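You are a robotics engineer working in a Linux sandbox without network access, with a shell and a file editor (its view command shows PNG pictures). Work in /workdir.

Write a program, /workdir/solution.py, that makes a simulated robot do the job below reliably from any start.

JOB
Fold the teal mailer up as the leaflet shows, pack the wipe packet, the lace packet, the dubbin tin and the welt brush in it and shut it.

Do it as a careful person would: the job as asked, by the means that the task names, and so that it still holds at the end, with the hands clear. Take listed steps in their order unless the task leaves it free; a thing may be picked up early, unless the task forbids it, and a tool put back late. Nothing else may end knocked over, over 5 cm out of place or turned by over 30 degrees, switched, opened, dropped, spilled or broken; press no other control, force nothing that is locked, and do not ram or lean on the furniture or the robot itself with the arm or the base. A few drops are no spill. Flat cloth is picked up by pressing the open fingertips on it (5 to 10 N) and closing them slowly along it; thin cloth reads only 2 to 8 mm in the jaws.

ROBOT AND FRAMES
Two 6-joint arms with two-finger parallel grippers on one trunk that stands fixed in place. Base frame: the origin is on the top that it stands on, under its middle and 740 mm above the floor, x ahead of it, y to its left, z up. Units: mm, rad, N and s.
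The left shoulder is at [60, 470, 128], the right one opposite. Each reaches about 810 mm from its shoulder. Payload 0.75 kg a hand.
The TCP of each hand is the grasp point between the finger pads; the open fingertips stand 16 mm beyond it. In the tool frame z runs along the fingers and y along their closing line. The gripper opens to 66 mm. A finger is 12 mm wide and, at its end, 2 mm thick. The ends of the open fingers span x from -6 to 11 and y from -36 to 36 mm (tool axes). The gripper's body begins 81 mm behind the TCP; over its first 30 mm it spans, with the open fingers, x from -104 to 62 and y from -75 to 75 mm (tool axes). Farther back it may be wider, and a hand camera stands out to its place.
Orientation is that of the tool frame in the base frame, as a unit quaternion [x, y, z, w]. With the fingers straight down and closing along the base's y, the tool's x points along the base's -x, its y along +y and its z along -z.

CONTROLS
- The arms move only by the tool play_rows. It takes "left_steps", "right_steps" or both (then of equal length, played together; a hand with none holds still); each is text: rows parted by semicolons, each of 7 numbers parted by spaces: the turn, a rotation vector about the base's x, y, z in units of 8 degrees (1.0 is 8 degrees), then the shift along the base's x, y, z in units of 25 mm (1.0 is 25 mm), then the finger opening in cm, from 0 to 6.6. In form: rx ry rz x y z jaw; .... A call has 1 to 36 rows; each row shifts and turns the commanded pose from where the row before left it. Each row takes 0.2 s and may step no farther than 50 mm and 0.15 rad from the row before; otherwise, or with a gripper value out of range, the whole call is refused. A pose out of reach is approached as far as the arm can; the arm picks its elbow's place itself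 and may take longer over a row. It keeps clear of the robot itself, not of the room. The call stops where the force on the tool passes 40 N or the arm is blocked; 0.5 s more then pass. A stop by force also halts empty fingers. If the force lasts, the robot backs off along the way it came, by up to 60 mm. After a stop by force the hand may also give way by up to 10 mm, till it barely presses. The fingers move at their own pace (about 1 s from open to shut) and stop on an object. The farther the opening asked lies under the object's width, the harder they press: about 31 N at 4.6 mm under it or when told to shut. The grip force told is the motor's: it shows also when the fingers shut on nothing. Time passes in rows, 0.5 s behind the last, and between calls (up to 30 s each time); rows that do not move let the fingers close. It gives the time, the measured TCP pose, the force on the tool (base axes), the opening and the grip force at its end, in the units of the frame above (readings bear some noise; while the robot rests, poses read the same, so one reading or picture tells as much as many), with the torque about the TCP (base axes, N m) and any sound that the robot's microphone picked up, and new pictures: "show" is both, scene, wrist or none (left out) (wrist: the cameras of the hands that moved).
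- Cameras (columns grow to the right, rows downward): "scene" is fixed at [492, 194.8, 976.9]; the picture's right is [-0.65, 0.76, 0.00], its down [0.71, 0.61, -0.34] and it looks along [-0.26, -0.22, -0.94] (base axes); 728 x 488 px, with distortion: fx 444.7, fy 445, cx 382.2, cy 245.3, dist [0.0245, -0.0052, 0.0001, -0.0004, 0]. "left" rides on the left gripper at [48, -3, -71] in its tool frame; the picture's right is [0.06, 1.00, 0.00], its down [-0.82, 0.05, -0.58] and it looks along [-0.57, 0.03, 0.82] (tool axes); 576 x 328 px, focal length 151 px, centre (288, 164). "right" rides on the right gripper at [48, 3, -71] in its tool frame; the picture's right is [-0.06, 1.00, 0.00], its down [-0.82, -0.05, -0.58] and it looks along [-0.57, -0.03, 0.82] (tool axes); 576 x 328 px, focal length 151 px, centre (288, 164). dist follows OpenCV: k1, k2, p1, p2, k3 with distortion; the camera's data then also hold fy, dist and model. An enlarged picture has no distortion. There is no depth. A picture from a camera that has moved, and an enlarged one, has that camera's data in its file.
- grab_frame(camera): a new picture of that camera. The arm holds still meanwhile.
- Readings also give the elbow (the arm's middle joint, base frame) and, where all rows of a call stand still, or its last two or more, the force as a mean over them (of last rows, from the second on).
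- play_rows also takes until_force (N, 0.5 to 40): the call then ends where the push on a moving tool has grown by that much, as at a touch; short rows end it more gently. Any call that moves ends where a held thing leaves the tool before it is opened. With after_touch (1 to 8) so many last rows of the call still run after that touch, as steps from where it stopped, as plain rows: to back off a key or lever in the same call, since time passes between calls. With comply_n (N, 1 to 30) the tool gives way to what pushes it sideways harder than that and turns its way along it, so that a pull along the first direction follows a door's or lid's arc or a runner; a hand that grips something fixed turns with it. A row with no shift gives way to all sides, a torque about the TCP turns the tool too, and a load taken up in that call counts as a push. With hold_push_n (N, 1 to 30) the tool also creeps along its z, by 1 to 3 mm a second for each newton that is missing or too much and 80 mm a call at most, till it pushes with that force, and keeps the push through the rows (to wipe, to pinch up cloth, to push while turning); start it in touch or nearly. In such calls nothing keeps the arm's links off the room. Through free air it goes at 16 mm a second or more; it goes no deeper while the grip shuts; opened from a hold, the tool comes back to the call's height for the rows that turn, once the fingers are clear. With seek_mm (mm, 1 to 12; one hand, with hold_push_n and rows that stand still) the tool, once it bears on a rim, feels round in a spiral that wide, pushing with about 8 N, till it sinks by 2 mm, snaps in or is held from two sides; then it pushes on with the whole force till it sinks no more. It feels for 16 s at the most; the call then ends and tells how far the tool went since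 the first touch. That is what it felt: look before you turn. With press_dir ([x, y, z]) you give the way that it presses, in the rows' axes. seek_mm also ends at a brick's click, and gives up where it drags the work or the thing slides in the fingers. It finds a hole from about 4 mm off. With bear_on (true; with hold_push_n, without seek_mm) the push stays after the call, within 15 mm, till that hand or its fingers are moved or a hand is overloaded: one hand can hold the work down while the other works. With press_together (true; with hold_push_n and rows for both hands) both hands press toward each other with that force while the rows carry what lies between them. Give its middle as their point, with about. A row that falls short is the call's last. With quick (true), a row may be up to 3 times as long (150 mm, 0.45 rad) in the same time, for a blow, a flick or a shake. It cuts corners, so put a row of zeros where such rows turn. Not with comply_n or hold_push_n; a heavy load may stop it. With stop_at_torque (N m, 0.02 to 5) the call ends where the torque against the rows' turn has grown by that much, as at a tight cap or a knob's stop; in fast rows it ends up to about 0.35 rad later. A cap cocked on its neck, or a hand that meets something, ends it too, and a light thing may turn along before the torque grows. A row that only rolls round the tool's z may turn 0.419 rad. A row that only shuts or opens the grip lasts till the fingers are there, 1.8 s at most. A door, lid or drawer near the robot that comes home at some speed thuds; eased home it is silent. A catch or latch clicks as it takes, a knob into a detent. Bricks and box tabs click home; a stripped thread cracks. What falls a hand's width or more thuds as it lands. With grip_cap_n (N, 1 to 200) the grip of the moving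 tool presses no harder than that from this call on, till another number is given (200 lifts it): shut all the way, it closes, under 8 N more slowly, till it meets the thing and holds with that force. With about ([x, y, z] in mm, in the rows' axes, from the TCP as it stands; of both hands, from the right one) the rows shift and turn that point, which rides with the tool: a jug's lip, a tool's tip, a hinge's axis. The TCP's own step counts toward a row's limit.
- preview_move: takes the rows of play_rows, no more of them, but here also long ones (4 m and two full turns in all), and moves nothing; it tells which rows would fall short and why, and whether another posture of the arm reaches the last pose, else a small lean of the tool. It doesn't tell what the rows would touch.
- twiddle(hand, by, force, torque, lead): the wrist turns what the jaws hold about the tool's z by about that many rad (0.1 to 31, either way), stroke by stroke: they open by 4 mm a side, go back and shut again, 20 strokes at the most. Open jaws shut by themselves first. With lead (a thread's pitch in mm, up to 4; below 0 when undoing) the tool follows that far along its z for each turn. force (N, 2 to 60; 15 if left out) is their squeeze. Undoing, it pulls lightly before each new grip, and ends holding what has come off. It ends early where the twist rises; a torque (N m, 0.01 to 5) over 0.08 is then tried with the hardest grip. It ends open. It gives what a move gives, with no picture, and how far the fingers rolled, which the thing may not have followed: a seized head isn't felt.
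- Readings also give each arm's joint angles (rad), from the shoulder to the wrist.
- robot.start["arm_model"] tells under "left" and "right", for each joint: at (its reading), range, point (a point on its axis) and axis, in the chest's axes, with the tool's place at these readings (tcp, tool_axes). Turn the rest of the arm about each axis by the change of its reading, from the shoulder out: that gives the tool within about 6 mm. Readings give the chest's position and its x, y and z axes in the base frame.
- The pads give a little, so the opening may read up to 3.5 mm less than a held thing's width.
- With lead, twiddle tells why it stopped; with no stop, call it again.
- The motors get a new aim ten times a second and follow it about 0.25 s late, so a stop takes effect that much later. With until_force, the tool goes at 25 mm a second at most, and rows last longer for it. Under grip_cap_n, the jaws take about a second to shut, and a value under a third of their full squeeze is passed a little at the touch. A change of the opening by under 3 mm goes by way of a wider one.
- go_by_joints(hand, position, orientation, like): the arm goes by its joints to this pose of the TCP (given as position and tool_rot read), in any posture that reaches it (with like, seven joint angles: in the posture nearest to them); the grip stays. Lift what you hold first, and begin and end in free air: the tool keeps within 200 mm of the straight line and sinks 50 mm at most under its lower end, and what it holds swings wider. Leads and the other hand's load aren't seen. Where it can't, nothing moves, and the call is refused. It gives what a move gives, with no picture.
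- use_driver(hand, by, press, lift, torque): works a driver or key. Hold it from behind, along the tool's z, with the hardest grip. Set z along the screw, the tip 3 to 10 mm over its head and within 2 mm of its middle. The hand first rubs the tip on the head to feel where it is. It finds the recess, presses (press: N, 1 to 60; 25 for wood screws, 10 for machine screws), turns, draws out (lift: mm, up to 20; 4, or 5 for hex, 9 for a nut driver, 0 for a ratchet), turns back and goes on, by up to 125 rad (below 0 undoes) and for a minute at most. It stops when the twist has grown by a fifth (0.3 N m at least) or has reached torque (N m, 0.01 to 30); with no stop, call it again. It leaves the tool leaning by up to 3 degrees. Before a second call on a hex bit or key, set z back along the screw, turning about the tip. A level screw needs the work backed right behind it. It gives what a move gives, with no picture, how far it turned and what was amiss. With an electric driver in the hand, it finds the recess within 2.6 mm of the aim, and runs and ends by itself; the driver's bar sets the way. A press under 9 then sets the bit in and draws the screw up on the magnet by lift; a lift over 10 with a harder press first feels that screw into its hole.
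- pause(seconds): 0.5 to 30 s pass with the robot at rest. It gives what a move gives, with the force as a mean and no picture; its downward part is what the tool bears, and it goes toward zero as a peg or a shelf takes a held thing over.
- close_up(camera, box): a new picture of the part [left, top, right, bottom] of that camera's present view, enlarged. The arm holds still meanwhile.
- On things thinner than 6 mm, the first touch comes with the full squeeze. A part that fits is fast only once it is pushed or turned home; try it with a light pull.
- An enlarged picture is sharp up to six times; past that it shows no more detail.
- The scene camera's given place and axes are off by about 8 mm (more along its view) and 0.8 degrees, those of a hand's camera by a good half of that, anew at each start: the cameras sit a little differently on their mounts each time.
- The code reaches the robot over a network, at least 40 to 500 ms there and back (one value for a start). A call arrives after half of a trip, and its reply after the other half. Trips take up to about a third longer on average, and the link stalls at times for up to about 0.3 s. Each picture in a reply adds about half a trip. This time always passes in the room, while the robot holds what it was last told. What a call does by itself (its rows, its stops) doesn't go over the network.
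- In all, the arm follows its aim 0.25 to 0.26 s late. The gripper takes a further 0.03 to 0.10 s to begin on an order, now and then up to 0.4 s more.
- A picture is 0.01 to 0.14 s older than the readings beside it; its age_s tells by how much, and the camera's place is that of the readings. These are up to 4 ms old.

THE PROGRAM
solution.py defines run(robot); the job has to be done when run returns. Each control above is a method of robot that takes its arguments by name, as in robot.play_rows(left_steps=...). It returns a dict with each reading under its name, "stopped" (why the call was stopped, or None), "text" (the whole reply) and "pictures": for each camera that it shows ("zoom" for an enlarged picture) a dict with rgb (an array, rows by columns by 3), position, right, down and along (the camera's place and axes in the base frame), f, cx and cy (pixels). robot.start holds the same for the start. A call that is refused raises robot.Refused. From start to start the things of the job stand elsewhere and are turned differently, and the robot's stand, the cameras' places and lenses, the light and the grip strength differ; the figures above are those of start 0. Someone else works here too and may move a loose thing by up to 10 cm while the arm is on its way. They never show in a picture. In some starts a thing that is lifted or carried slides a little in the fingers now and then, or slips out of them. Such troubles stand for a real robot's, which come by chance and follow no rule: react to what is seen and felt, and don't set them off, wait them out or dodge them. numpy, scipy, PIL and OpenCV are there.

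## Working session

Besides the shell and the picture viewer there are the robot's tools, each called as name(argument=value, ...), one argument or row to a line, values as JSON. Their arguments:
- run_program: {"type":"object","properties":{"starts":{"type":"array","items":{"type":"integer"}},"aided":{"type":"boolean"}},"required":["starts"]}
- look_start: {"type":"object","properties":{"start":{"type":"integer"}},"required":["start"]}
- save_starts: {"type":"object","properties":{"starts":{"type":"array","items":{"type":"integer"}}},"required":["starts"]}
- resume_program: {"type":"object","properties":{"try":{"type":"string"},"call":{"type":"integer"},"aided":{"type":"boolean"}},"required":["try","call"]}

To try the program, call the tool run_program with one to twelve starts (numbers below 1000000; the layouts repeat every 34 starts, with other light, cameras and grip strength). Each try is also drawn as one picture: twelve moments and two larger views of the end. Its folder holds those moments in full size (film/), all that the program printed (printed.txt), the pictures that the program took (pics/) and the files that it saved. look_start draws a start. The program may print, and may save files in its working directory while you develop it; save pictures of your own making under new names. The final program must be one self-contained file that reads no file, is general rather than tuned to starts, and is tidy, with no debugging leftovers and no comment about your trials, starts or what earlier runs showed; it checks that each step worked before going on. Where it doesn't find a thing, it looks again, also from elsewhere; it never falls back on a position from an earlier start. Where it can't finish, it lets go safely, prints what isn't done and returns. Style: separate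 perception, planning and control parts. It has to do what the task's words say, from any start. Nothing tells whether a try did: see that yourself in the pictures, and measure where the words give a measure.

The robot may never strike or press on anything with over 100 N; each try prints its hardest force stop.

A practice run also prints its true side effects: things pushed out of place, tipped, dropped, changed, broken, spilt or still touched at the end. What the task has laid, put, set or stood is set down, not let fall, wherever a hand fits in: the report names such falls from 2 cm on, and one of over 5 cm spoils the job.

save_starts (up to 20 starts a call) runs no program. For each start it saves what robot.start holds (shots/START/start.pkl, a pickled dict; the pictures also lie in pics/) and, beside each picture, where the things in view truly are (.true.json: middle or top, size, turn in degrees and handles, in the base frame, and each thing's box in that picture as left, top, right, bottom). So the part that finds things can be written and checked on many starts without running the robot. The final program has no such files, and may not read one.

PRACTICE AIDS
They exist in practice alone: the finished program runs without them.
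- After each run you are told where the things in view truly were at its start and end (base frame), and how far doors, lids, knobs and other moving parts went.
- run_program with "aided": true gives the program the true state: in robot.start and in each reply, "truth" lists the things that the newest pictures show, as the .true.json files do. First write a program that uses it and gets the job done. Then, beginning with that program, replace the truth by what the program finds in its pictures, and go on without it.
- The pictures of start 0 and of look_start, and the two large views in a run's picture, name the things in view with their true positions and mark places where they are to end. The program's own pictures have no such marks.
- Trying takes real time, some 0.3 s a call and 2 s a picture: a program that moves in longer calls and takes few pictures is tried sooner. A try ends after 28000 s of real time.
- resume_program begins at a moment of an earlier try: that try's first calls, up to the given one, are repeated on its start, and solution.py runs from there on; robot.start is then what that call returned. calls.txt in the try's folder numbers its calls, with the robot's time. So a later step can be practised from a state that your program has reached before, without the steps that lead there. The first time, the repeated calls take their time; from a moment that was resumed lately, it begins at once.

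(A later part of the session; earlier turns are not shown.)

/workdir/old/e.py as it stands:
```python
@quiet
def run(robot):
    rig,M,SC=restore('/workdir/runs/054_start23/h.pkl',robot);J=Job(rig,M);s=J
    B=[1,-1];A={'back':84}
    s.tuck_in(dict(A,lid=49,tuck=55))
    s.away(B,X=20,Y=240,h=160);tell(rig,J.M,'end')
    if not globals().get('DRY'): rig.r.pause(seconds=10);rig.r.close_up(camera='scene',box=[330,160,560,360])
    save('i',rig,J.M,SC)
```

```bash
cd /workdir && ls && wc -l src/* && cat dev/e.py && cat dev/hooks.py
```

```text
build.py
dev
lg
mk
old
pics
runs
shots
solution.py
src
start0
tools
view
  117 src/1_geometry.py
  130 src/2_model.py
  247 src/3_perception.py
  105 src/4_things.py
  320 src/5_control.py
  373 src/6_planning.py
  119 src/7_lookout.py
  539 src/8_steps.py
 1950 total
@dev
def run(robot): whole(robot,tries=3)
# ---- dev hooks (never in the final file)
import pickle,os,time,sys,builtins,traceback,json
np.set_printoptions(precision=1,suppress=True,linewidth=200)
DEV=dict(views=[],told={},truth={},log=None,last={})
def note(*a): builtins.print(*a,file=DEV['log'],flush=True)
def vs(v,d=0): return '('+' '.join('%.*f'%(d,x) for x in v)+')'
def short(n): return n.replace('front ','f').replace('back ','b')
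def true_angles(things):
    A={}
    for t in things:
        if 'now' in t and t['name'].startswith('teal mailer '):
            n=t['name'][12:];sd='+' if 'right' in n else '-' if 'left' in n else ''
            n=n.replace('right ','').replace('left ','').replace(' wall','').replace('wall ','').replace('lid w','w').replace(' flap','')
            A[n+sd]=t['now']
    return A
def true_place():
    m=DEV['truth'].get('teal mailer')
    return None if m is None else planar(*m['centre'][:2],np.radians((m['yaw']-90+90)%180-90))
def place_error(P):
    T=true_place()
    return '' if T is None else 'err'+vs([*(P[:2,3]-T[:2,3]),np.degrees(yaw_of(P)-yaw_of(T))],1)
class Spy:
    def __init__(s,robot): s._r=robot;s.start=robot.start;s.Refused=robot.Refused;s._took(robot.start)
    def _took(s,r):
        if 'time_s' in r: DEV['last']=r
        for t in r.get('truth',[]): DEV['truth'][t['name']]=t
        DEV['fresh']=r.get('truth',[])
        if r.get('stopped'): note('  STOP',r['stopped'][:70])
        if r.get('heard'): note('  HEARD',r['heard'])
        return r
    def __getattr__(s,n):
        f=getattr(s._r,n)
        return (lambda *a,**k:s._took(f(*a,**k))) if callable(f) else f
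def calls(): return DEV['robot']._r._n-1+DEV.get('base',0)
def tell(rig,place,msg,sides=SIDES):
    r=DEV['last'];s=f"{msg} #{calls()} t{r['time_s']:.0f}";Mi=inverse(place)
    for k in sides:
        a=rig.arm[k];s+=f" {a.name[0]}{vs(put(Mi,a.tip()))} e{vs(Mi[:3,:3]@-a.lag())} F{vs(Mi[:3,:3]@r[a.name+'_ft_force'])} w{a.width:.0f}"
    m=DEV['truth'].get('teal mailer')
    if m:
        key=(*m['centre'],m['yaw'],m['tilt'])
        if key!=DEV.get('mkey'): s+=f" | {vs(m['centre'])} {m['yaw']-90:.0f} {m['tilt'] or ''}"
        DEV['mkey']=key
    ch={n:v for n,v in true_angles(DEV['truth'].values()).items() if abs(v-DEV['told'].get(n,0))>1.5};DEV['told'].update(ch)
    note(s,*[f"{short(n)}={v:.0f}" for n,v in sorted(ch.items())])
_view=Rig.view
def _spied_view(self,side=None,points=None):
    v=_view(self,side,points);v.index=len(DEV['views'])
    DEV['views'].append(dict(side=side,pose=v.pose,call=calls(),by=sys._getframe(1).f_code.co_name,truth=dict(DEV['truth']),fresh=[t['name'] for t in DEV['fresh']],
        tool={k:(a.true(),a.width) for k,a in self.arm.items()}))
    return v
Rig.view=_spied_view
def dev(main):
    def run(robot):
        DEV['log']=open('log.txt','w');DEV['robot']=spy=Spy(robot);globals()['print']=note;t0=time.time()
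        try: main(spy)
        except Exception: note("\n".join(l[:170] for l in traceback.format_exc().splitlines()[-9:] if "^^" not in l and "~~" not in l))
        note('END t=%.0f real=%.0f cpu=%.0f'%(DEV['last']['time_s'],time.time()-t0,time.process_time()))
        pickle.dump({k:DEV.get(k) for k in ('views','looks')},open('views.pkl','wb'));DEV['log'].close()
    return run
def start_number(): return int(os.getcwd().split('start')[-1])
_go=Job.go
def _spied_go(self,sides,ways,**k):
    DEV['job']=self
    try: _go(self,sides,ways,**k)
    finally:
        f=sys._getframe(1)
        if f.f_code.co_name not in ('away','let_go'):
            tell(self.rig,self.mailer.place,f' {f.f_code.co_name[:12]}:{f.f_lineno}',np.atleast_1d(sides).tolist())
Job.go=_spied_go
_follow=Rig.follow
def _spied_follow(self,side,ways,**k):
    for w in ways: _follow(self,side,[w],**k);tell(self,DEV['job'].mailer.place,'  follow'+vs(self.arm[side].push[:3]),[side])
Rig.follow=_spied_follow
_look=Lookout.look
def _spied_look(self,*doubts):
    m=self.mailer;rec=dict(place=m.place,angles=dict(m.angles),doubts=doubts,first=len(DEV['views']));DEV.setdefault('looks',[]).append(rec);t0=time.process_time()
    try: _look(self,*doubts)
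    finally:
        rec['last']=len(DEV['views']);T=true_angles(DEV['truth'].values());names=[n for d in doubts for n in d[0]]
        note(f" LOOK{len(DEV['looks'])-1} #{calls()}",vs([*m.place[:2,3],np.degrees(yaw_of(m.place))]),place_error(m.place),'agree %.2f'%DEV.get('agree',0),
             *[f"{short(n)}={m.angles[n]:.0f}/{T.get(n,-999):.0f}" for n in PANELS if n in names or abs(m.angles[n]-T.get(n,0))>5],'cpu%.0f'%(time.process_time()-t0))
Lookout.look=_spied_look
_agree=Mailer.agreement
def _spied_agree(self,*a): DEV['agree']=_agree(self,*a);return DEV['agree']
Mailer.agreement=_spied_agree
_spot=spot
def spot(thing,view,*a):
    sc,P=_spot(thing,view,*a);t=DEV['truth'].get(thing.name)
    note(f' SPOT v{view.index}',thing.name,'%.2f'%sc,vs(P[:3,3]),'true '+vs(t['centre'])+f" dyaw {(np.degrees(yaw_of(P))-t['yaw']+90)%180-90:.0f} tilt {t['tilt']}" if t else '');return sc,P
def save_state(job,i):
    lens={n:{k:v for k,v in vars(l).items() if k not in ('image','teal')} for n,l in job.rig.lens.items()}
    pickle.dump(dict(step=i,call=calls(),arms={k:vars(a) for k,a in job.rig.arm.items()},lens=lens,corr=job.rig.scene_correction,mailer=vars(job.mailer),
        things={t.name:t.place for t in job.lookout.things},loose=[t.name for t in job.loose],truth=DEV['truth']),open(f'state{i}.pkl','wb'))
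def load_state(path,robot):
    S=pickle.load(open(path,'rb'));job=Job.__new__(Job);rig=job.rig=Rig.__new__(Rig);rig.robot=robot;rig.clicks=0;rig.scene_correction=S['corr'];rig.arm={};rig.lens={}
    for k,d in S['arms'].items(): rig.arm[k]=Arm.__new__(Arm);vars(rig.arm[k]).update(d)
    for k,d in S['lens'].items(): rig.lens[k]=View.__new__(View);vars(rig.lens[k]).update(d)
    job.lookout=Lookout(rig);job.mailer,job.look=job.lookout.mailer,job.lookout.look;vars(job.mailer).update(S['mailer'])
    for t in job.lookout.things: t.place=S['things'][t.name]
    job.loose=[t for t in job.lookout.things if t.name in S['loose']];DEV['base']=S['call'];DEV['truth']={**S['truth'],**DEV['truth']}
    return job,S['step']
def whole(robot,state=None,until=99,tries=None):
    job,first=load_state(state,robot) if state else (Job(robot),0);DEV['job']=job
    if tries: globals()['TRIES']=tries
    for i,(title,step) in enumerate(job.steps()):
        if first<=i<until:
            save_state(job,i);note(f"STEP {i} {title} #{calls()} t{DEV['last']['time_s']:.0f}")
            if not attempt(job,title,step): note('GAVE UP at',i,title);return job
    save_state(job,min(until,i+1));note('DONE #%d'%calls(),*[f"{short(n)}={v:.0f}" for n,v in sorted(true_angles(DEV['truth'].values()).items())]);return job
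def fine(job,msg,side):
    A=true_angles(DEV['truth'].values());a=job.rig.arm[side];r=DEV['last'];g=SIGN[side]
    note(msg,'t%.0f'%r['time_s'],vs([A[n+g] for n in ('outer','top','inner')],1),'w%.1f g%.0f'%(a.width,r[a.name+'_grasp_force']),'z%.1f'%a.tip()[2],'F'+vs(r[a.name+'_ft_force']))
```

```bash
cd /workdir && cat src/8_steps.py
```

```text
# ======================================================================================
# The job's steps
#
# Each step looks first, does what is missing, and raises Trouble unless it then sees its result.
# ======================================================================================


def anywhere(name, low, high, step):
    return [{name: angle} for angle in np.arange(low, high + 0.1, step)]


def side_shapes(side):
    """How a side may stand: flat, more or less creased, or rolled in."""
    shapes = [(outer, min(bend, 50), max(bend - 50, 0)) for outer, bend in product(range(0, 81, 10), range(0, 121, 12))]
    return [{name + SIGN[side]: angle for name, angle in zip(("outer", "top", "inner"), shape)} for shape in shapes + [(90, 81, 99)]]


def lid_shapes():
    """How the lid may stand once its flaps are creased: sprung open, or with its tuck flap behind the front wall."""
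    return [{"lid": lid, "tuck": 57 if lid < 76 else 179 - lid} for lid in range(29, 102, 3)]


def is_near(place, goal, distance, degrees):
    return np.linalg.norm(place[:2, 3] - goal[:2, 3]) < distance and abs(yaw_of(inverse(goal) @ place)) < np.radians(degrees)


class Job:
    def __init__(self, robot):
        self.rig = Rig(robot)
        self.lookout = Lookout(self.rig)
        self.mailer, self.look = self.lookout.mailer, self.lookout.look
        self.loose = list(self.lookout.things)

    def angle(self, name, side=None):
        return self.mailer.angles[name + SIGN.get(side, "")]

    # ---- moves that many steps share

    def go(self, sides, ways, settle=False, **options):
        """Move one hand or both along ways in the mailer's frame; `ways` may be a function of the side."""
        sides = np.atleast_1d(sides).tolist()
        plan = {side: ways(side) if callable(ways) else ways for side in sides}
        self.rig.move({side: [placed(way, side, self.mailer.place) for way in plan[side]] for side in sides}, **options)
        if settle:
            self.rig.settle(sides)

    def shifted(self, side, step, **more):
        """The way to a step from the hand's present goal."""
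        here = placed(Way(inverse(self.mailer.place) @ self.rig.arm[side].goal), side, np.eye(4))
        return Way(pose(step) @ here.pose, **more)

    def rise(self, sides, height):
        """Lift the fingertips straight up to a height, or as far as the arms can."""
        ways = {}
        for side in np.atleast_1d(sides).tolist():
            arm = self.rig.arm[side]
            for lift in np.arange(height - put(arm.goal, TIP)[2], 3, -15)[::-1]:
                if arm.posture(pose(lift * UP) @ arm.goal, arm.aim) is not None:
                    ways[side] = [Way(pose(lift * UP) @ arm.goal)]
        if ways:
            self.rig.move(ways)

    def away(self, sides=SIDES):
        self.rise(sides, 120)
        self.rig.move({side: [vantage(self.mailer.place, side)] for side in np.atleast_1d(sides).tolist()}, speed=200)

    def grasp(self, side, ways, least, most):
        """Go through the ways with open jaws, shut them, and check by their width that they hold something."""
        self.go(side, ways, settle=True)
        self.go(side, [Way(jaw=0)], hold=3, grip_cap_n=200)
        expect(least < self.rig.arm[side].width < most, f"the {HAND[side]} hand closed to {self.rig.arm[side].width} mm")

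    def let_go(self, side, jaw):
        self.go(side, [Way(rows=2), Way(jaw=jaw)], hold=3)
        self.go(side, [self.shifted(side, 60 * UP)])

    def take_front_wall(self, side, Y=22):
        self.grasp(side, [on_front_wall(self.angle("front"), 95, 40, Y, swing=True), on_front_wall(self.angle("front"), 42, 40, Y)], 0.3, 6)

    def take_side_wall(self, side, X=0):
        self.grasp(side, [on_side_wall(36, 105, X, swing=True), on_side_wall(36, 30, X)], 5, 13)

    # ---- after trouble

    def lower_load(self, side):
        arm = self.rig.arm[side]
        if arm.jaw == 0 and arm.width > 20:
            self.go(side, [self.shifted(side, UP * (4 - arm.tip()[2]))], until_force=8)

    def release(self, side):
        arm = self.rig.arm[side]
        self.go(side, [Way(rows=2), Way(jaw=max(arm.jaw, arm.width + 14))], hold=3)

    def back_out(self, side):
        self.rig.move({side: [Way(self.rig.arm[side].goal @ pose(-45 * UP))]}, speed=60, grip_cap_n=200)

    def retreat(self):
        for side, move in product(SIDES, (self.lower_load, self.release, self.back_out, self.away)):
            try:
                move(side)
            except Trouble as trouble:
                print(f"while backing off: {trouble}")

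    # ---- getting ready

    def survey(self):
        self.lookout.find_blank()
        self.lookout.calibrate()
        self.lookout.calibrate_scene()

    def clear_space(self):
        self.lookout.find_things(self.loose)
        areas = working_areas(self.mailer.place)
        for thing in self.loose:
            if room_around(thing, areas) < 10:
                space = self.pick_up(thing)
                place = space.parking_place(thing, areas)
                self.rig.move({space.arm.side: space.carrying(thing.place, place)})
                self.set_down(thing, space.arm.side, place)

    def slide(self, goal):
        """Slide the blank under both hands' fingertips; they slip on it, so each stroke is made longer than the way left."""
        press = pinning(0, 110, (0.25, 0), 8, EY)
        for stretch in (1, 1.4, 1.4, 1.4, 1.4, 1.4):
            start = self.mailer.place
            self.go(SIDES, press)
            self.mailer.place = blend(start, goal, stretch)
            self.go(SIDES, [press[-1], replace(press[-2], rows=8)], speed=50, spin=0.25, hold=2)
            self.away()
            self.mailer.place = blend(start, goal, 0.65 * stretch)
            self.look()
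            if is_near(self.mailer.place, goal, 9, 3):
                return

    def drag(self, goal):
        """Slide the mailer by its left side wall or, until that stands, by its front wall."""
        side = LEFT if self.is_rolled(LEFT) else RIGHT
        (self.take_side_wall if side == LEFT else self.take_front_wall)(side)
        self.rig.move({side: [Way(goal @ inverse(self.mailer.place) @ self.rig.arm[side].goal)]}, speed=70)
        self.mailer.place = goal
        self.rig.settle([side])
        self.let_go(side, 30)
        self.away(side)
        self.look()

    def bring(self, goal, distance=9, degrees=3):
        """Bring the mailer to a place, unless it lies that near to it."""
        if not is_near(self.mailer.place, goal, distance, degrees):
            (self.drag if self.angle("front") > 60 else self.slide)(goal)
            expect(is_near(self.mailer.place, goal, 12, 5), "the mailer did not get to its place")

    def centre_blank(self):
        self.away()
        self.look()
        self.bring(FOLDING_PLACE)

    # ---- folding

    def fold_back_ear(self, side):
        doubt = anywhere("back ear" + SIGN[side], 0, 112, 7)
        self.look(doubt)
        self.bring(FOLDING_PLACE, 25, 9)
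        if self.angle("back ear", side) < 14:
            self.go(side, [nip_back_ear(0, 100, swing=True), nip_back_ear(0, 12), nip_back_ear(0, 5, speed=25)], settle=True)
            self.go(side, [nip_back_ear(0, speed=15), nip_back_ear(0, force=18, rows=2)])
            self.go(side, [nip_back_ear(0, 0, 18, True)], hold=2, grip_cap_n=9)
            self.go(side, [nip_back_ear(angle, 0, 20, True) for angle in (12.5, 25, 37.5, 50)], spin=0.4)
            self.go(side, [nip_back_ear(50, 1, 0, True, rows=2), nip_back_ear(50, 3), nip_back_ear(50, 4)], hold=4)
            self.go(side, [nip_back_ear(50, 12), nip_back_ear(25, 70)], grip_cap_n=200)
            self.away(side)
            self.look(doubt)
            expect(self.angle("back ear", side) >= 14, "the ear stayed flat")
        if self.angle("back ear", side) < 80:
            self.go(-side, pinning(-25, 42, (0, -0.35), 16), hold=1)
            self.look()
            approach, sweep = back_ear_sweep(self.angle("back ear", side))
            self.go(side, approach, settle=True)
            self.go(side, sweep, speed=60)
            self.away()
            self.look(doubt)
            expect(self.angle("back ear", side) >= 80, "the ear sprang back")

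    def fold_front_wall(self):
        doubts = [anywhere("front", 0, 100, 5)] + [anywhere("front ear" + sign, -60, 30, 10) for sign in SIGN.values()]
        pin = pinning(-20, 22, (0.35, -0.2), 14, EY)
        self.look(*doubts)
        self.bring(FOLDING_PLACE, 25, 9)
        if self.angle("front") < 14:
            ear = on_back_ear(0, 0, 0, 24)
            self.grasp(RIGHT, [on_back_ear(0, 0, 40, 110, swing=True), replace(ear, jaw=40)], 0.3, 6)
            self.go(RIGHT, [tipped(ear, -290 * EX, -EY, 6.5)], speed=40, settle=True)
            self.go(LEFT, [behind_front_wall(40, 110, jaw=66, swing=True), behind_front_wall(7, 80, jaw=66)], settle=True)
            self.go(LEFT, [behind_front_wall(10, 49, jaw=66, speed=30)])
            self.go(RIGHT, [ear], speed=40)
            self.let_go(RIGHT, 30)
            self.go(RIGHT, pin, hold=1)
            self.go(LEFT, front_wall_start(), speed=40)
            self.away()
            self.look(*doubts)
            expect(self.angle("front") >= 14, "the front wall stayed flat")
        if self.angle("front") < 77:
            self.go(RIGHT, pin, hold=1)
            self.look()
            approach, over, back = front_wall_sweep(self.angle("front"))
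            self.go(LEFT, approach, settle=True)
            self.go(LEFT, over, speed=40)
            for force in (12, 17, 22):
                self.go(LEFT, [behind_front_wall(172, 46, force, rows=2)], hold=2)
                if self.rig.arm[LEFT].lag()[2] > -8:
                    break
            self.go(LEFT, back)
            self.away()
            self.look(*doubts)
            expect(self.angle("front") >= 77, "the front wall sprang back")

    def fold_front_ear(self, side):
        doubt = anywhere("front ear" + SIGN[side], -60, 110, 10)
        self.look(doubt)
        if self.angle("front ear", side) < 80:
            self.bring(FOLDING_PLACE, 25, 9)
            self.take_front_wall(-side, 40)
            self.go(-side, [Way(push=-12 * UP, rows=2)])
            self.go(side, front_ear_sweep(self.angle("front")))
            self.let_go(-side, 40)
            self.away()
            self.look(doubt)
            expect(self.angle("front ear", side) >= 80, "the ear sprang back")

    def is_creased(self, side):
        return self.angle("outer", side) > 30 and self.angle("top", side) + self.angle("inner", side) > 30

    def is_rolled(self, side):
        return self.angle("outer", side) > 84 and self.angle("top", side) + self.angle("inner", side) > 160

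    def crease_side(self, side):
        """The other hand tilts the mailer for the fingers to get under the flat side, and then holds it down."""
        self.look(side_shapes(side))
        if self.is_creased(side):
            return
        self.bring(ROLLING_PLACE, 25, 9)
        if self.is_rolled(-side):
            self.take_side_wall(-side)
            holding, line = on_side_wall(0), (OUTER * EY, -EX, 7.5)
        else:
            self.take_front_wall(-side)
            holding, line = on_front_wall(self.angle("front"), 42, 0), (-290 * EX, -EY, 8.5)
        if self.angle("outer", side) < 20:
            self.go(-side, [tipped(holding, *line)], speed=50, settle=True)
        self.go(side, [behind_side(35, 0, 0, 110, swing=True), behind_side(7.5, 0, 0, 71)], settle=True)
        self.go(side, [behind_side(8.5, 0, 0, 45, speed=40)])
        self.go(-side, [holding, replace(holding, push=-14 * UP, rows=2)], speed=40)
        self.go(side, side_sweep(), speed=50)
        self.let_go(-side, 36)
        self.away()
        self.look(side_shapes(side))
        expect(self.is_creased(side), "the side wall's top is not creased")

    def raise_back_wall(self):
        """Ends with the right hand holding the wall up by its ear."""
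        self.go(LEFT, pinning(-14, 42, (-0.05, -0.05), 18, EY - EX, 40), hold=1)
        self.look(anywhere("back", 0, 60, 3))
        start = self.angle("back")
        self.grasp(RIGHT, [raising_back_wall(start, 30, 100, swing=True), raising_back_wall(start, 30)], 0.3, 6)
        self.go(RIGHT, [raising_back_wall(back) for back in (*np.linspace(start, 62, 9)[1:], 65)], speed=40, grip_cap_n=20)
        self.go(LEFT, [self.shifted(LEFT, 6 * UP, rows=2), self.shifted(LEFT, (15, 15, 40)), self.shifted(LEFT, (25, 45, 125))])
        self.away(LEFT)
        self.go(RIGHT, [raising_back_wall(back) for back in (72, 78)], speed=40)
        self.mailer.angles["back"] = 72
        self.straighten_back_wall()

    def straighten_back_wall(self):
        arm = self.rig.arm[RIGHT]
        for _ in range(4):
            self.look(anywhere("back", 50, 100, 2))
            short = 87.5 - self.angle("back")
            if abs(short) < 1.5 and arm.push[2] < 0:
                return
            turned = hinged(put(self.mailer.place, BACK * EX), self.mailer.place[:3, 1], np.radians(short)) @ arm.true()
            self.rig.move({RIGHT: [Way(pose(arm.lag()[2] * UP) @ turned, push=(1, 0, -6), rows=2)]}, speed=30)
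        expect(abs(short) < 4, "the back wall does not stand upright")

    def squeeze_side(self, side):
        """Squeeze the inner wall down beside the outer one; friction holds it back until the jaws have opened again."""
        for _ in range(8):
            self.go(side, [on_side_wall(22, 20)], speed=40, hold=2)
            self.go(side, [on_side_wall(0, 20)], hold=4)
            if self.rig.arm[side].width < 10.5:
                return
        raise Trouble("the inner wall did not come down")

    def seat_tabs(self, side, clicks):
        """Bear down on the squeezed side, whose inner wall creeps down, until this many clicks have been heard."""
        self.go(side, [on_side_wall(0, 20, push=-18 * UP, rows=3)])
        for _ in range(8):
            if self.rig.clicks < clicks:
                self.rig.wait(3)
        self.go(side, [on_side_wall(0, 20, rows=2)])

    def roll_side(self, side):
        """Roll a creased side over the ears until both its tabs take; the other hand holds the box."""
        clicks = self.rig.clicks + 2
        ready, roll = rolling_side()
        self.go(side, ready, settle=True)
        self.go(side, roll, speed=50, grip_cap_n=200)
        for _ in range(3):
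            if self.rig.clicks < clicks:
                self.squeeze_side(side)
                self.seat_tabs(side, clicks)
        expect(self.rig.clicks >= clicks, "the tabs did not click")
        self.go(side, [on_side_wall(26, 20)], hold=2)
        self.go(side, [on_side_wall(26, 90)])
        self.let_go(-side, 26)
        self.away()
        self.look(side_shapes(side), anywhere("back", 40, 94, 3))
        expect(self.is_rolled(side), "the side sprang open")

    def roll_first_side(self):
        self.look(side_shapes(LEFT), anywhere("back", 0, 90, 3))
        if not self.is_rolled(LEFT):
            self.bring(RAISING_PLACE, 6)
            self.raise_back_wall()
            self.roll_side(LEFT)

    def roll_second_side(self):
        self.look(side_shapes(RIGHT))
        if not self.is_rolled(RIGHT):
            self.bring(ROLLING_PLACE, 25, 9)
            self.take_side_wall(LEFT)
            self.go(LEFT, [Way(push=-12 * UP, rows=2)])
            self.look()
            self.roll_side(RIGHT)

    # ---- packing

    def space_for(self, thing):
        """The space of the hand on whose side a thing lies."""
        others = [other.outline() for other in self.loose if other is not thing and other.place is not None]
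        floor = put(self.mailer.place, np.c_[PANELS["floor"].outline, np.zeros(4)])
        return Space(self.rig.arm[LEFT if thing.place[1, 3] > 0 else RIGHT], others + [floor], OPEN_LID if self.is_rolled(LEFT) else MAST)

    def find_again(self, thing, side):
        near, thing.place = thing.place, None
        thing.place = self.lookout.sight(thing, side, near, 110)
        expect(thing.place is not None, f"the {thing.name} is not where it was")

    def hover(self, thing, side, frame):
        """Bring the open hand over a thing, and see from there just where it lies."""
        self.rise(side, HOVER_HEIGHT)
        self.rig.move({side: [over(frame, HOVER_HEIGHT, 66, swing=True), over(frame, 40)]})
        self.rig.settle([side])
        self.find_again(thing, side)

    def draw_out(self, thing, space):
        """Slide a thing to where the hand can take it."""
        side = space.arm.side
        frame, step = space.draw(thing)
        self.hover(thing, side, frame)
        if np.linalg.norm(thing.place[:3, 3] - frame[:3, 3]) < 20 and not space.grips(thing):
            ready, draw = drawing(thing, pose(thing.place[:3, 3], frame[:3, :3]), step)
            self.rig.move({side: ready})
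            self.rig.settle([side])
            self.rig.move({side: draw})
            self.find_again(thing, side)

    def approach(self, thing, space):
        """Get over a thing; returns the frame to take it in."""
        for _ in range(8):
            options = space.grips(thing)
            if not options:
                self.draw_out(thing, space)
                continue
            self.hover(thing, space.arm.side, options[0])
            for frame in space.grips(thing):
                if is_near(frame, options[0], 20, 9):
                    return frame
        raise Trouble(f"the {thing.name} does not keep its place")

    def pick_up(self, thing):
        """Take a thing from the table and lift it a little; returns the space of the hand that holds it."""
        self.lookout.find_things([thing])
        space = self.space_for(thing)
        arm, side = space.arm, space.arm.side
        thing.place = self.approach(thing, space)
        self.rig.move({side: [over(thing.place, 24, min(66, thing.size[1] + 24))]})
        self.rig.settle([side])
        self.rig.move({side: [over(thing.place, 0)]}, speed=50)
        expect(arm.lag()[2] > -6, f"the fingers came down on the {thing.name}")
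        self.rig.move({side: [Way(jaw=0)]}, hold=3, grip_cap_n=200)
        expect(-6 < arm.width - thing.size[1] < 3, f"the fingers missed the {thing.name}")
        self.rig.move({side: [over(thing.place, CARRY_HEIGHT)]}, speed=80)
        return space

    def set_down(self, thing, side, place):
        expect(self.rig.arm[side].width > thing.size[1] - 6, f"the {thing.name} slipped out")
        self.rig.move({side: [over(place, 8)]}, speed=60)
        self.rig.settle([side], 1.5)
        self.rig.move({side: [over(place, -1.5, speed=30), Way(jaw=min(66, thing.size[1] + 9))]}, hold=3)
        self.rig.move({side: [over(place, 40), over(place, HOVER_HEIGHT, 66)]}, speed=80)
        thing.place = self.lookout.sight(thing, side, place, 20)
        expect(thing.place is not None, f"the {thing.name} does not lie where it was put")

    def pack(self, name):
        thing = next(thing for thing in self.loose if thing.name == name)
        self.look()
        self.bring(SHUTTING_PLACE, 12, 4)
        space = self.pick_up(thing)
        side, place = space.arm.side, self.mailer.place @ PACKING[name]
        far, near = (self.mailer.place @ planar(0, Y * side, 0) for Y in (250, 160))
        self.rig.move({side: space.carrying(thing.place, far) + [over(near, 80), over(place, 80 - place[2, 3])]})
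        self.set_down(thing, side, place)
        self.loose.remove(thing)
        self.away(side)

    # ---- shutting

    def lid_angles(self):
        wings = (anywhere("wing" + sign, 0, 55, 11) + [{"wing" + sign: 88}] for sign in SIGN.values())
        return anywhere("lid", 0, 75, 3), anywhere("tuck", 0, 90, 10), *wings

    def crease_tuck(self):
        self.look(*self.lid_angles())
        if self.angle("tuck") < 42:
            self.bring(SHUTTING_PLACE, 12, 4)
            self.take_side_wall(LEFT, 30)
            self.go(LEFT, [Way(push=-15 * UP, rows=2)])
            self.look()
            angles, start = self.mailer.angles, self.angle("tuck")
            self.grasp(RIGHT, [beside_tuck(angles), on_tuck(angles, start, 40)], 0.3, 6)
            self.go(RIGHT, [on_tuck(angles, tuck) for tuck in (*np.linspace(start, 120, 7)[1:], 120, 90, 60)], spin=0.5)
            self.go(RIGHT, [on_tuck(angles, 60, 30)], hold=2)
            self.go(RIGHT, [on_tuck(angles, 60, 30, 60)])
            self.let_go(LEFT, 30)
            self.away()
            self.look(*self.lid_angles())
            expect(self.angle("tuck") >= 42, "the tuck flap sprang back")

    def wings_are_in(self):
        return self.angle("lid") > 35 and min(self.angle("wing", side) for side in SIDES) > 75

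    def fold_wings(self):
        """Crease the lid by its flat wings, fold these, and lower the lid until they stand inside the side walls."""
        self.look(*self.lid_angles())
        if self.wings_are_in():
            return
        self.bring(SHUTTING_PLACE, 7, 3)
        angles, lid = dict(self.mailer.angles), self.angle("lid")
        wing = {side: self.angle("wing", side) for side in SIDES}
        self.go(SIDES, lambda side: [beside_wing(dict(angles, **{"wing+": wing[side]})), on_wing(angles, wing[side], lid, 40)], settle=True)
        self.go(SIDES, [Way(jaw=0)], hold=4, grip_cap_n=200)
        expect(all(arm.width > 0.3 for arm in self.rig.arm.values()), "the fingers missed a wing")
        if lid < 30:
            stages = [(0, a, 4) for a in (20, 35, 50, 65, 76, 84, 84)] + [(0, 70, 2), (0, 55, 2), (5, 40, 2), (20, 28, 2), (45, 22, 2)]
            self.go(SIDES, [on_wing(angles, wing, lid, down=down) for wing, lid, down in stages], spin=0.5)
        self.go(SIDES, [on_wing(angles, wing, 20, down=3) for wing in (60, 72, 84, 90, 95)], spin=0.5)
        self.go(SIDES, [on_wing(angles, 95, lid, down=3) for lid in (27, 34, 41, 47)], spin=0.4)
        self.go(SIDES, [on_wing(angles, 90, 47, rows=2), on_wing(angles, 90, 47, 14)], hold=3)
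        self.go(SIDES, [on_wing(angles, *p) for p in ((90, 46, 14, 20), (90, 42, 14, 45), (50, 30, 14, 80))])
        self.away()
        self.look(*self.lid_angles())
        expect(self.wings_are_in(), "the wings are not inside")

    def lead_tuck_in(self):
        """Lower the lid, and bend the tuck flap so far that it passes behind the front wall."""
        angles, lid = self.mailer.angles, self.angle("lid")
        self.go(RIGHT, [astride_tuck(angles, lid, angles["tuck"], 50, swing=True), astride_tuck(angles, lid, angles["tuck"], 6)], settle=True)
        stages = ((0, angles["tuck"]), (50, 68), (52, 80), (55, 92), (58, 102), (61, 108), (66, 108), (71, 106), (76, 103), (79, 100))
        self.rig.follow(RIGHT, [placed(astride_tuck(angles, max(lid, low), tuck), RIGHT, self.mailer.place) for low, tuck in stages])
        self.go(RIGHT, [pressing_lid(angles, 79, 3, dip=60, jaw=38, rows=4)], speed=50)

    def is_shut(self):
        return self.angle("back") + self.angle("lid") > 175

    def shut_lid(self):
        """The left hand stands behind the box, so that it cannot slide away from the right one."""
        self.look(lid_shapes())
        if self.is_shut():
            return
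        tucked = self.angle("lid") > 76
        if not tucked:
            self.fold_wings()
        angles = self.mailer.angles
        approach, press = backstop()
        self.go(LEFT, approach, settle=True)
        self.go(LEFT, press)
        if tucked:
            self.go(RIGHT, [pressing_lid(angles, 80, height=60, swing=True), pressing_lid(angles, 80, height=8)], settle=True)
        else:
            self.lead_tuck_in()
        self.go(RIGHT, [pressing_lid(angles, 82, 3, rows=4)], speed=50)
        self.go(RIGHT, [pressing_lid(angles, 96, 5), pressing_lid(angles, 96, 11, rows=2)], speed=40, hold=2)
        self.go(RIGHT, [pressing_lid(angles, 96, rows=2), pressing_lid(angles, 96, height=70)])
        self.go(LEFT, [self.shifted(LEFT, (-3, 0, 4), rows=2), self.shifted(LEFT, (-12, 20, 20)), self.shifted(LEFT, (-15, 70, 90))])
        self.away()
        self.rig.wait(5)
        self.look(lid_shapes())
        expect(self.is_shut(), "the lid stands open")

    def steps(self):
        yield "find the blank", self.survey
        yield "make room", self.clear_space
        yield "slide the blank between the hands", self.centre_blank
        for side in SIDES:
            yield f"fold the {HAND[side]} back ear", partial(self.fold_back_ear, side)
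        yield "fold the front wall", self.fold_front_wall
        for side in SIDES:
            yield f"fold the {HAND[side]} front ear", partial(self.fold_front_ear, side)
        yield "crease the left side", partial(self.crease_side, LEFT)
        yield "raise the back wall and roll the left side in", self.roll_first_side
        yield "crease the right side", partial(self.crease_side, RIGHT)
        yield "roll the right side in", self.roll_second_side
        for name in PACKING:
            yield f"pack the {name}", partial(self.pack, name)
        yield "fold the tuck flap", self.crease_tuck
        yield "fold the wings in", self.fold_wings
        yield "shut the lid", self.shut_lid


TRIES = 4


def attempt(job, title, step):
    for _ in range(TRIES):
        try:
            step()
            return True
        except Trouble as trouble:
            print(f"{title}: {trouble}")
            job.retreat()
    return False


def run(robot):
    job = Job(robot)
    steps = list(job.steps())
    for done, (title, step) in enumerate(steps):
        if not attempt(job, title, step):
            print("Not done:", "; ".join(title for title, _ in steps[done:]))
            return
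    print("The mailer is folded, packed and shut.")
```

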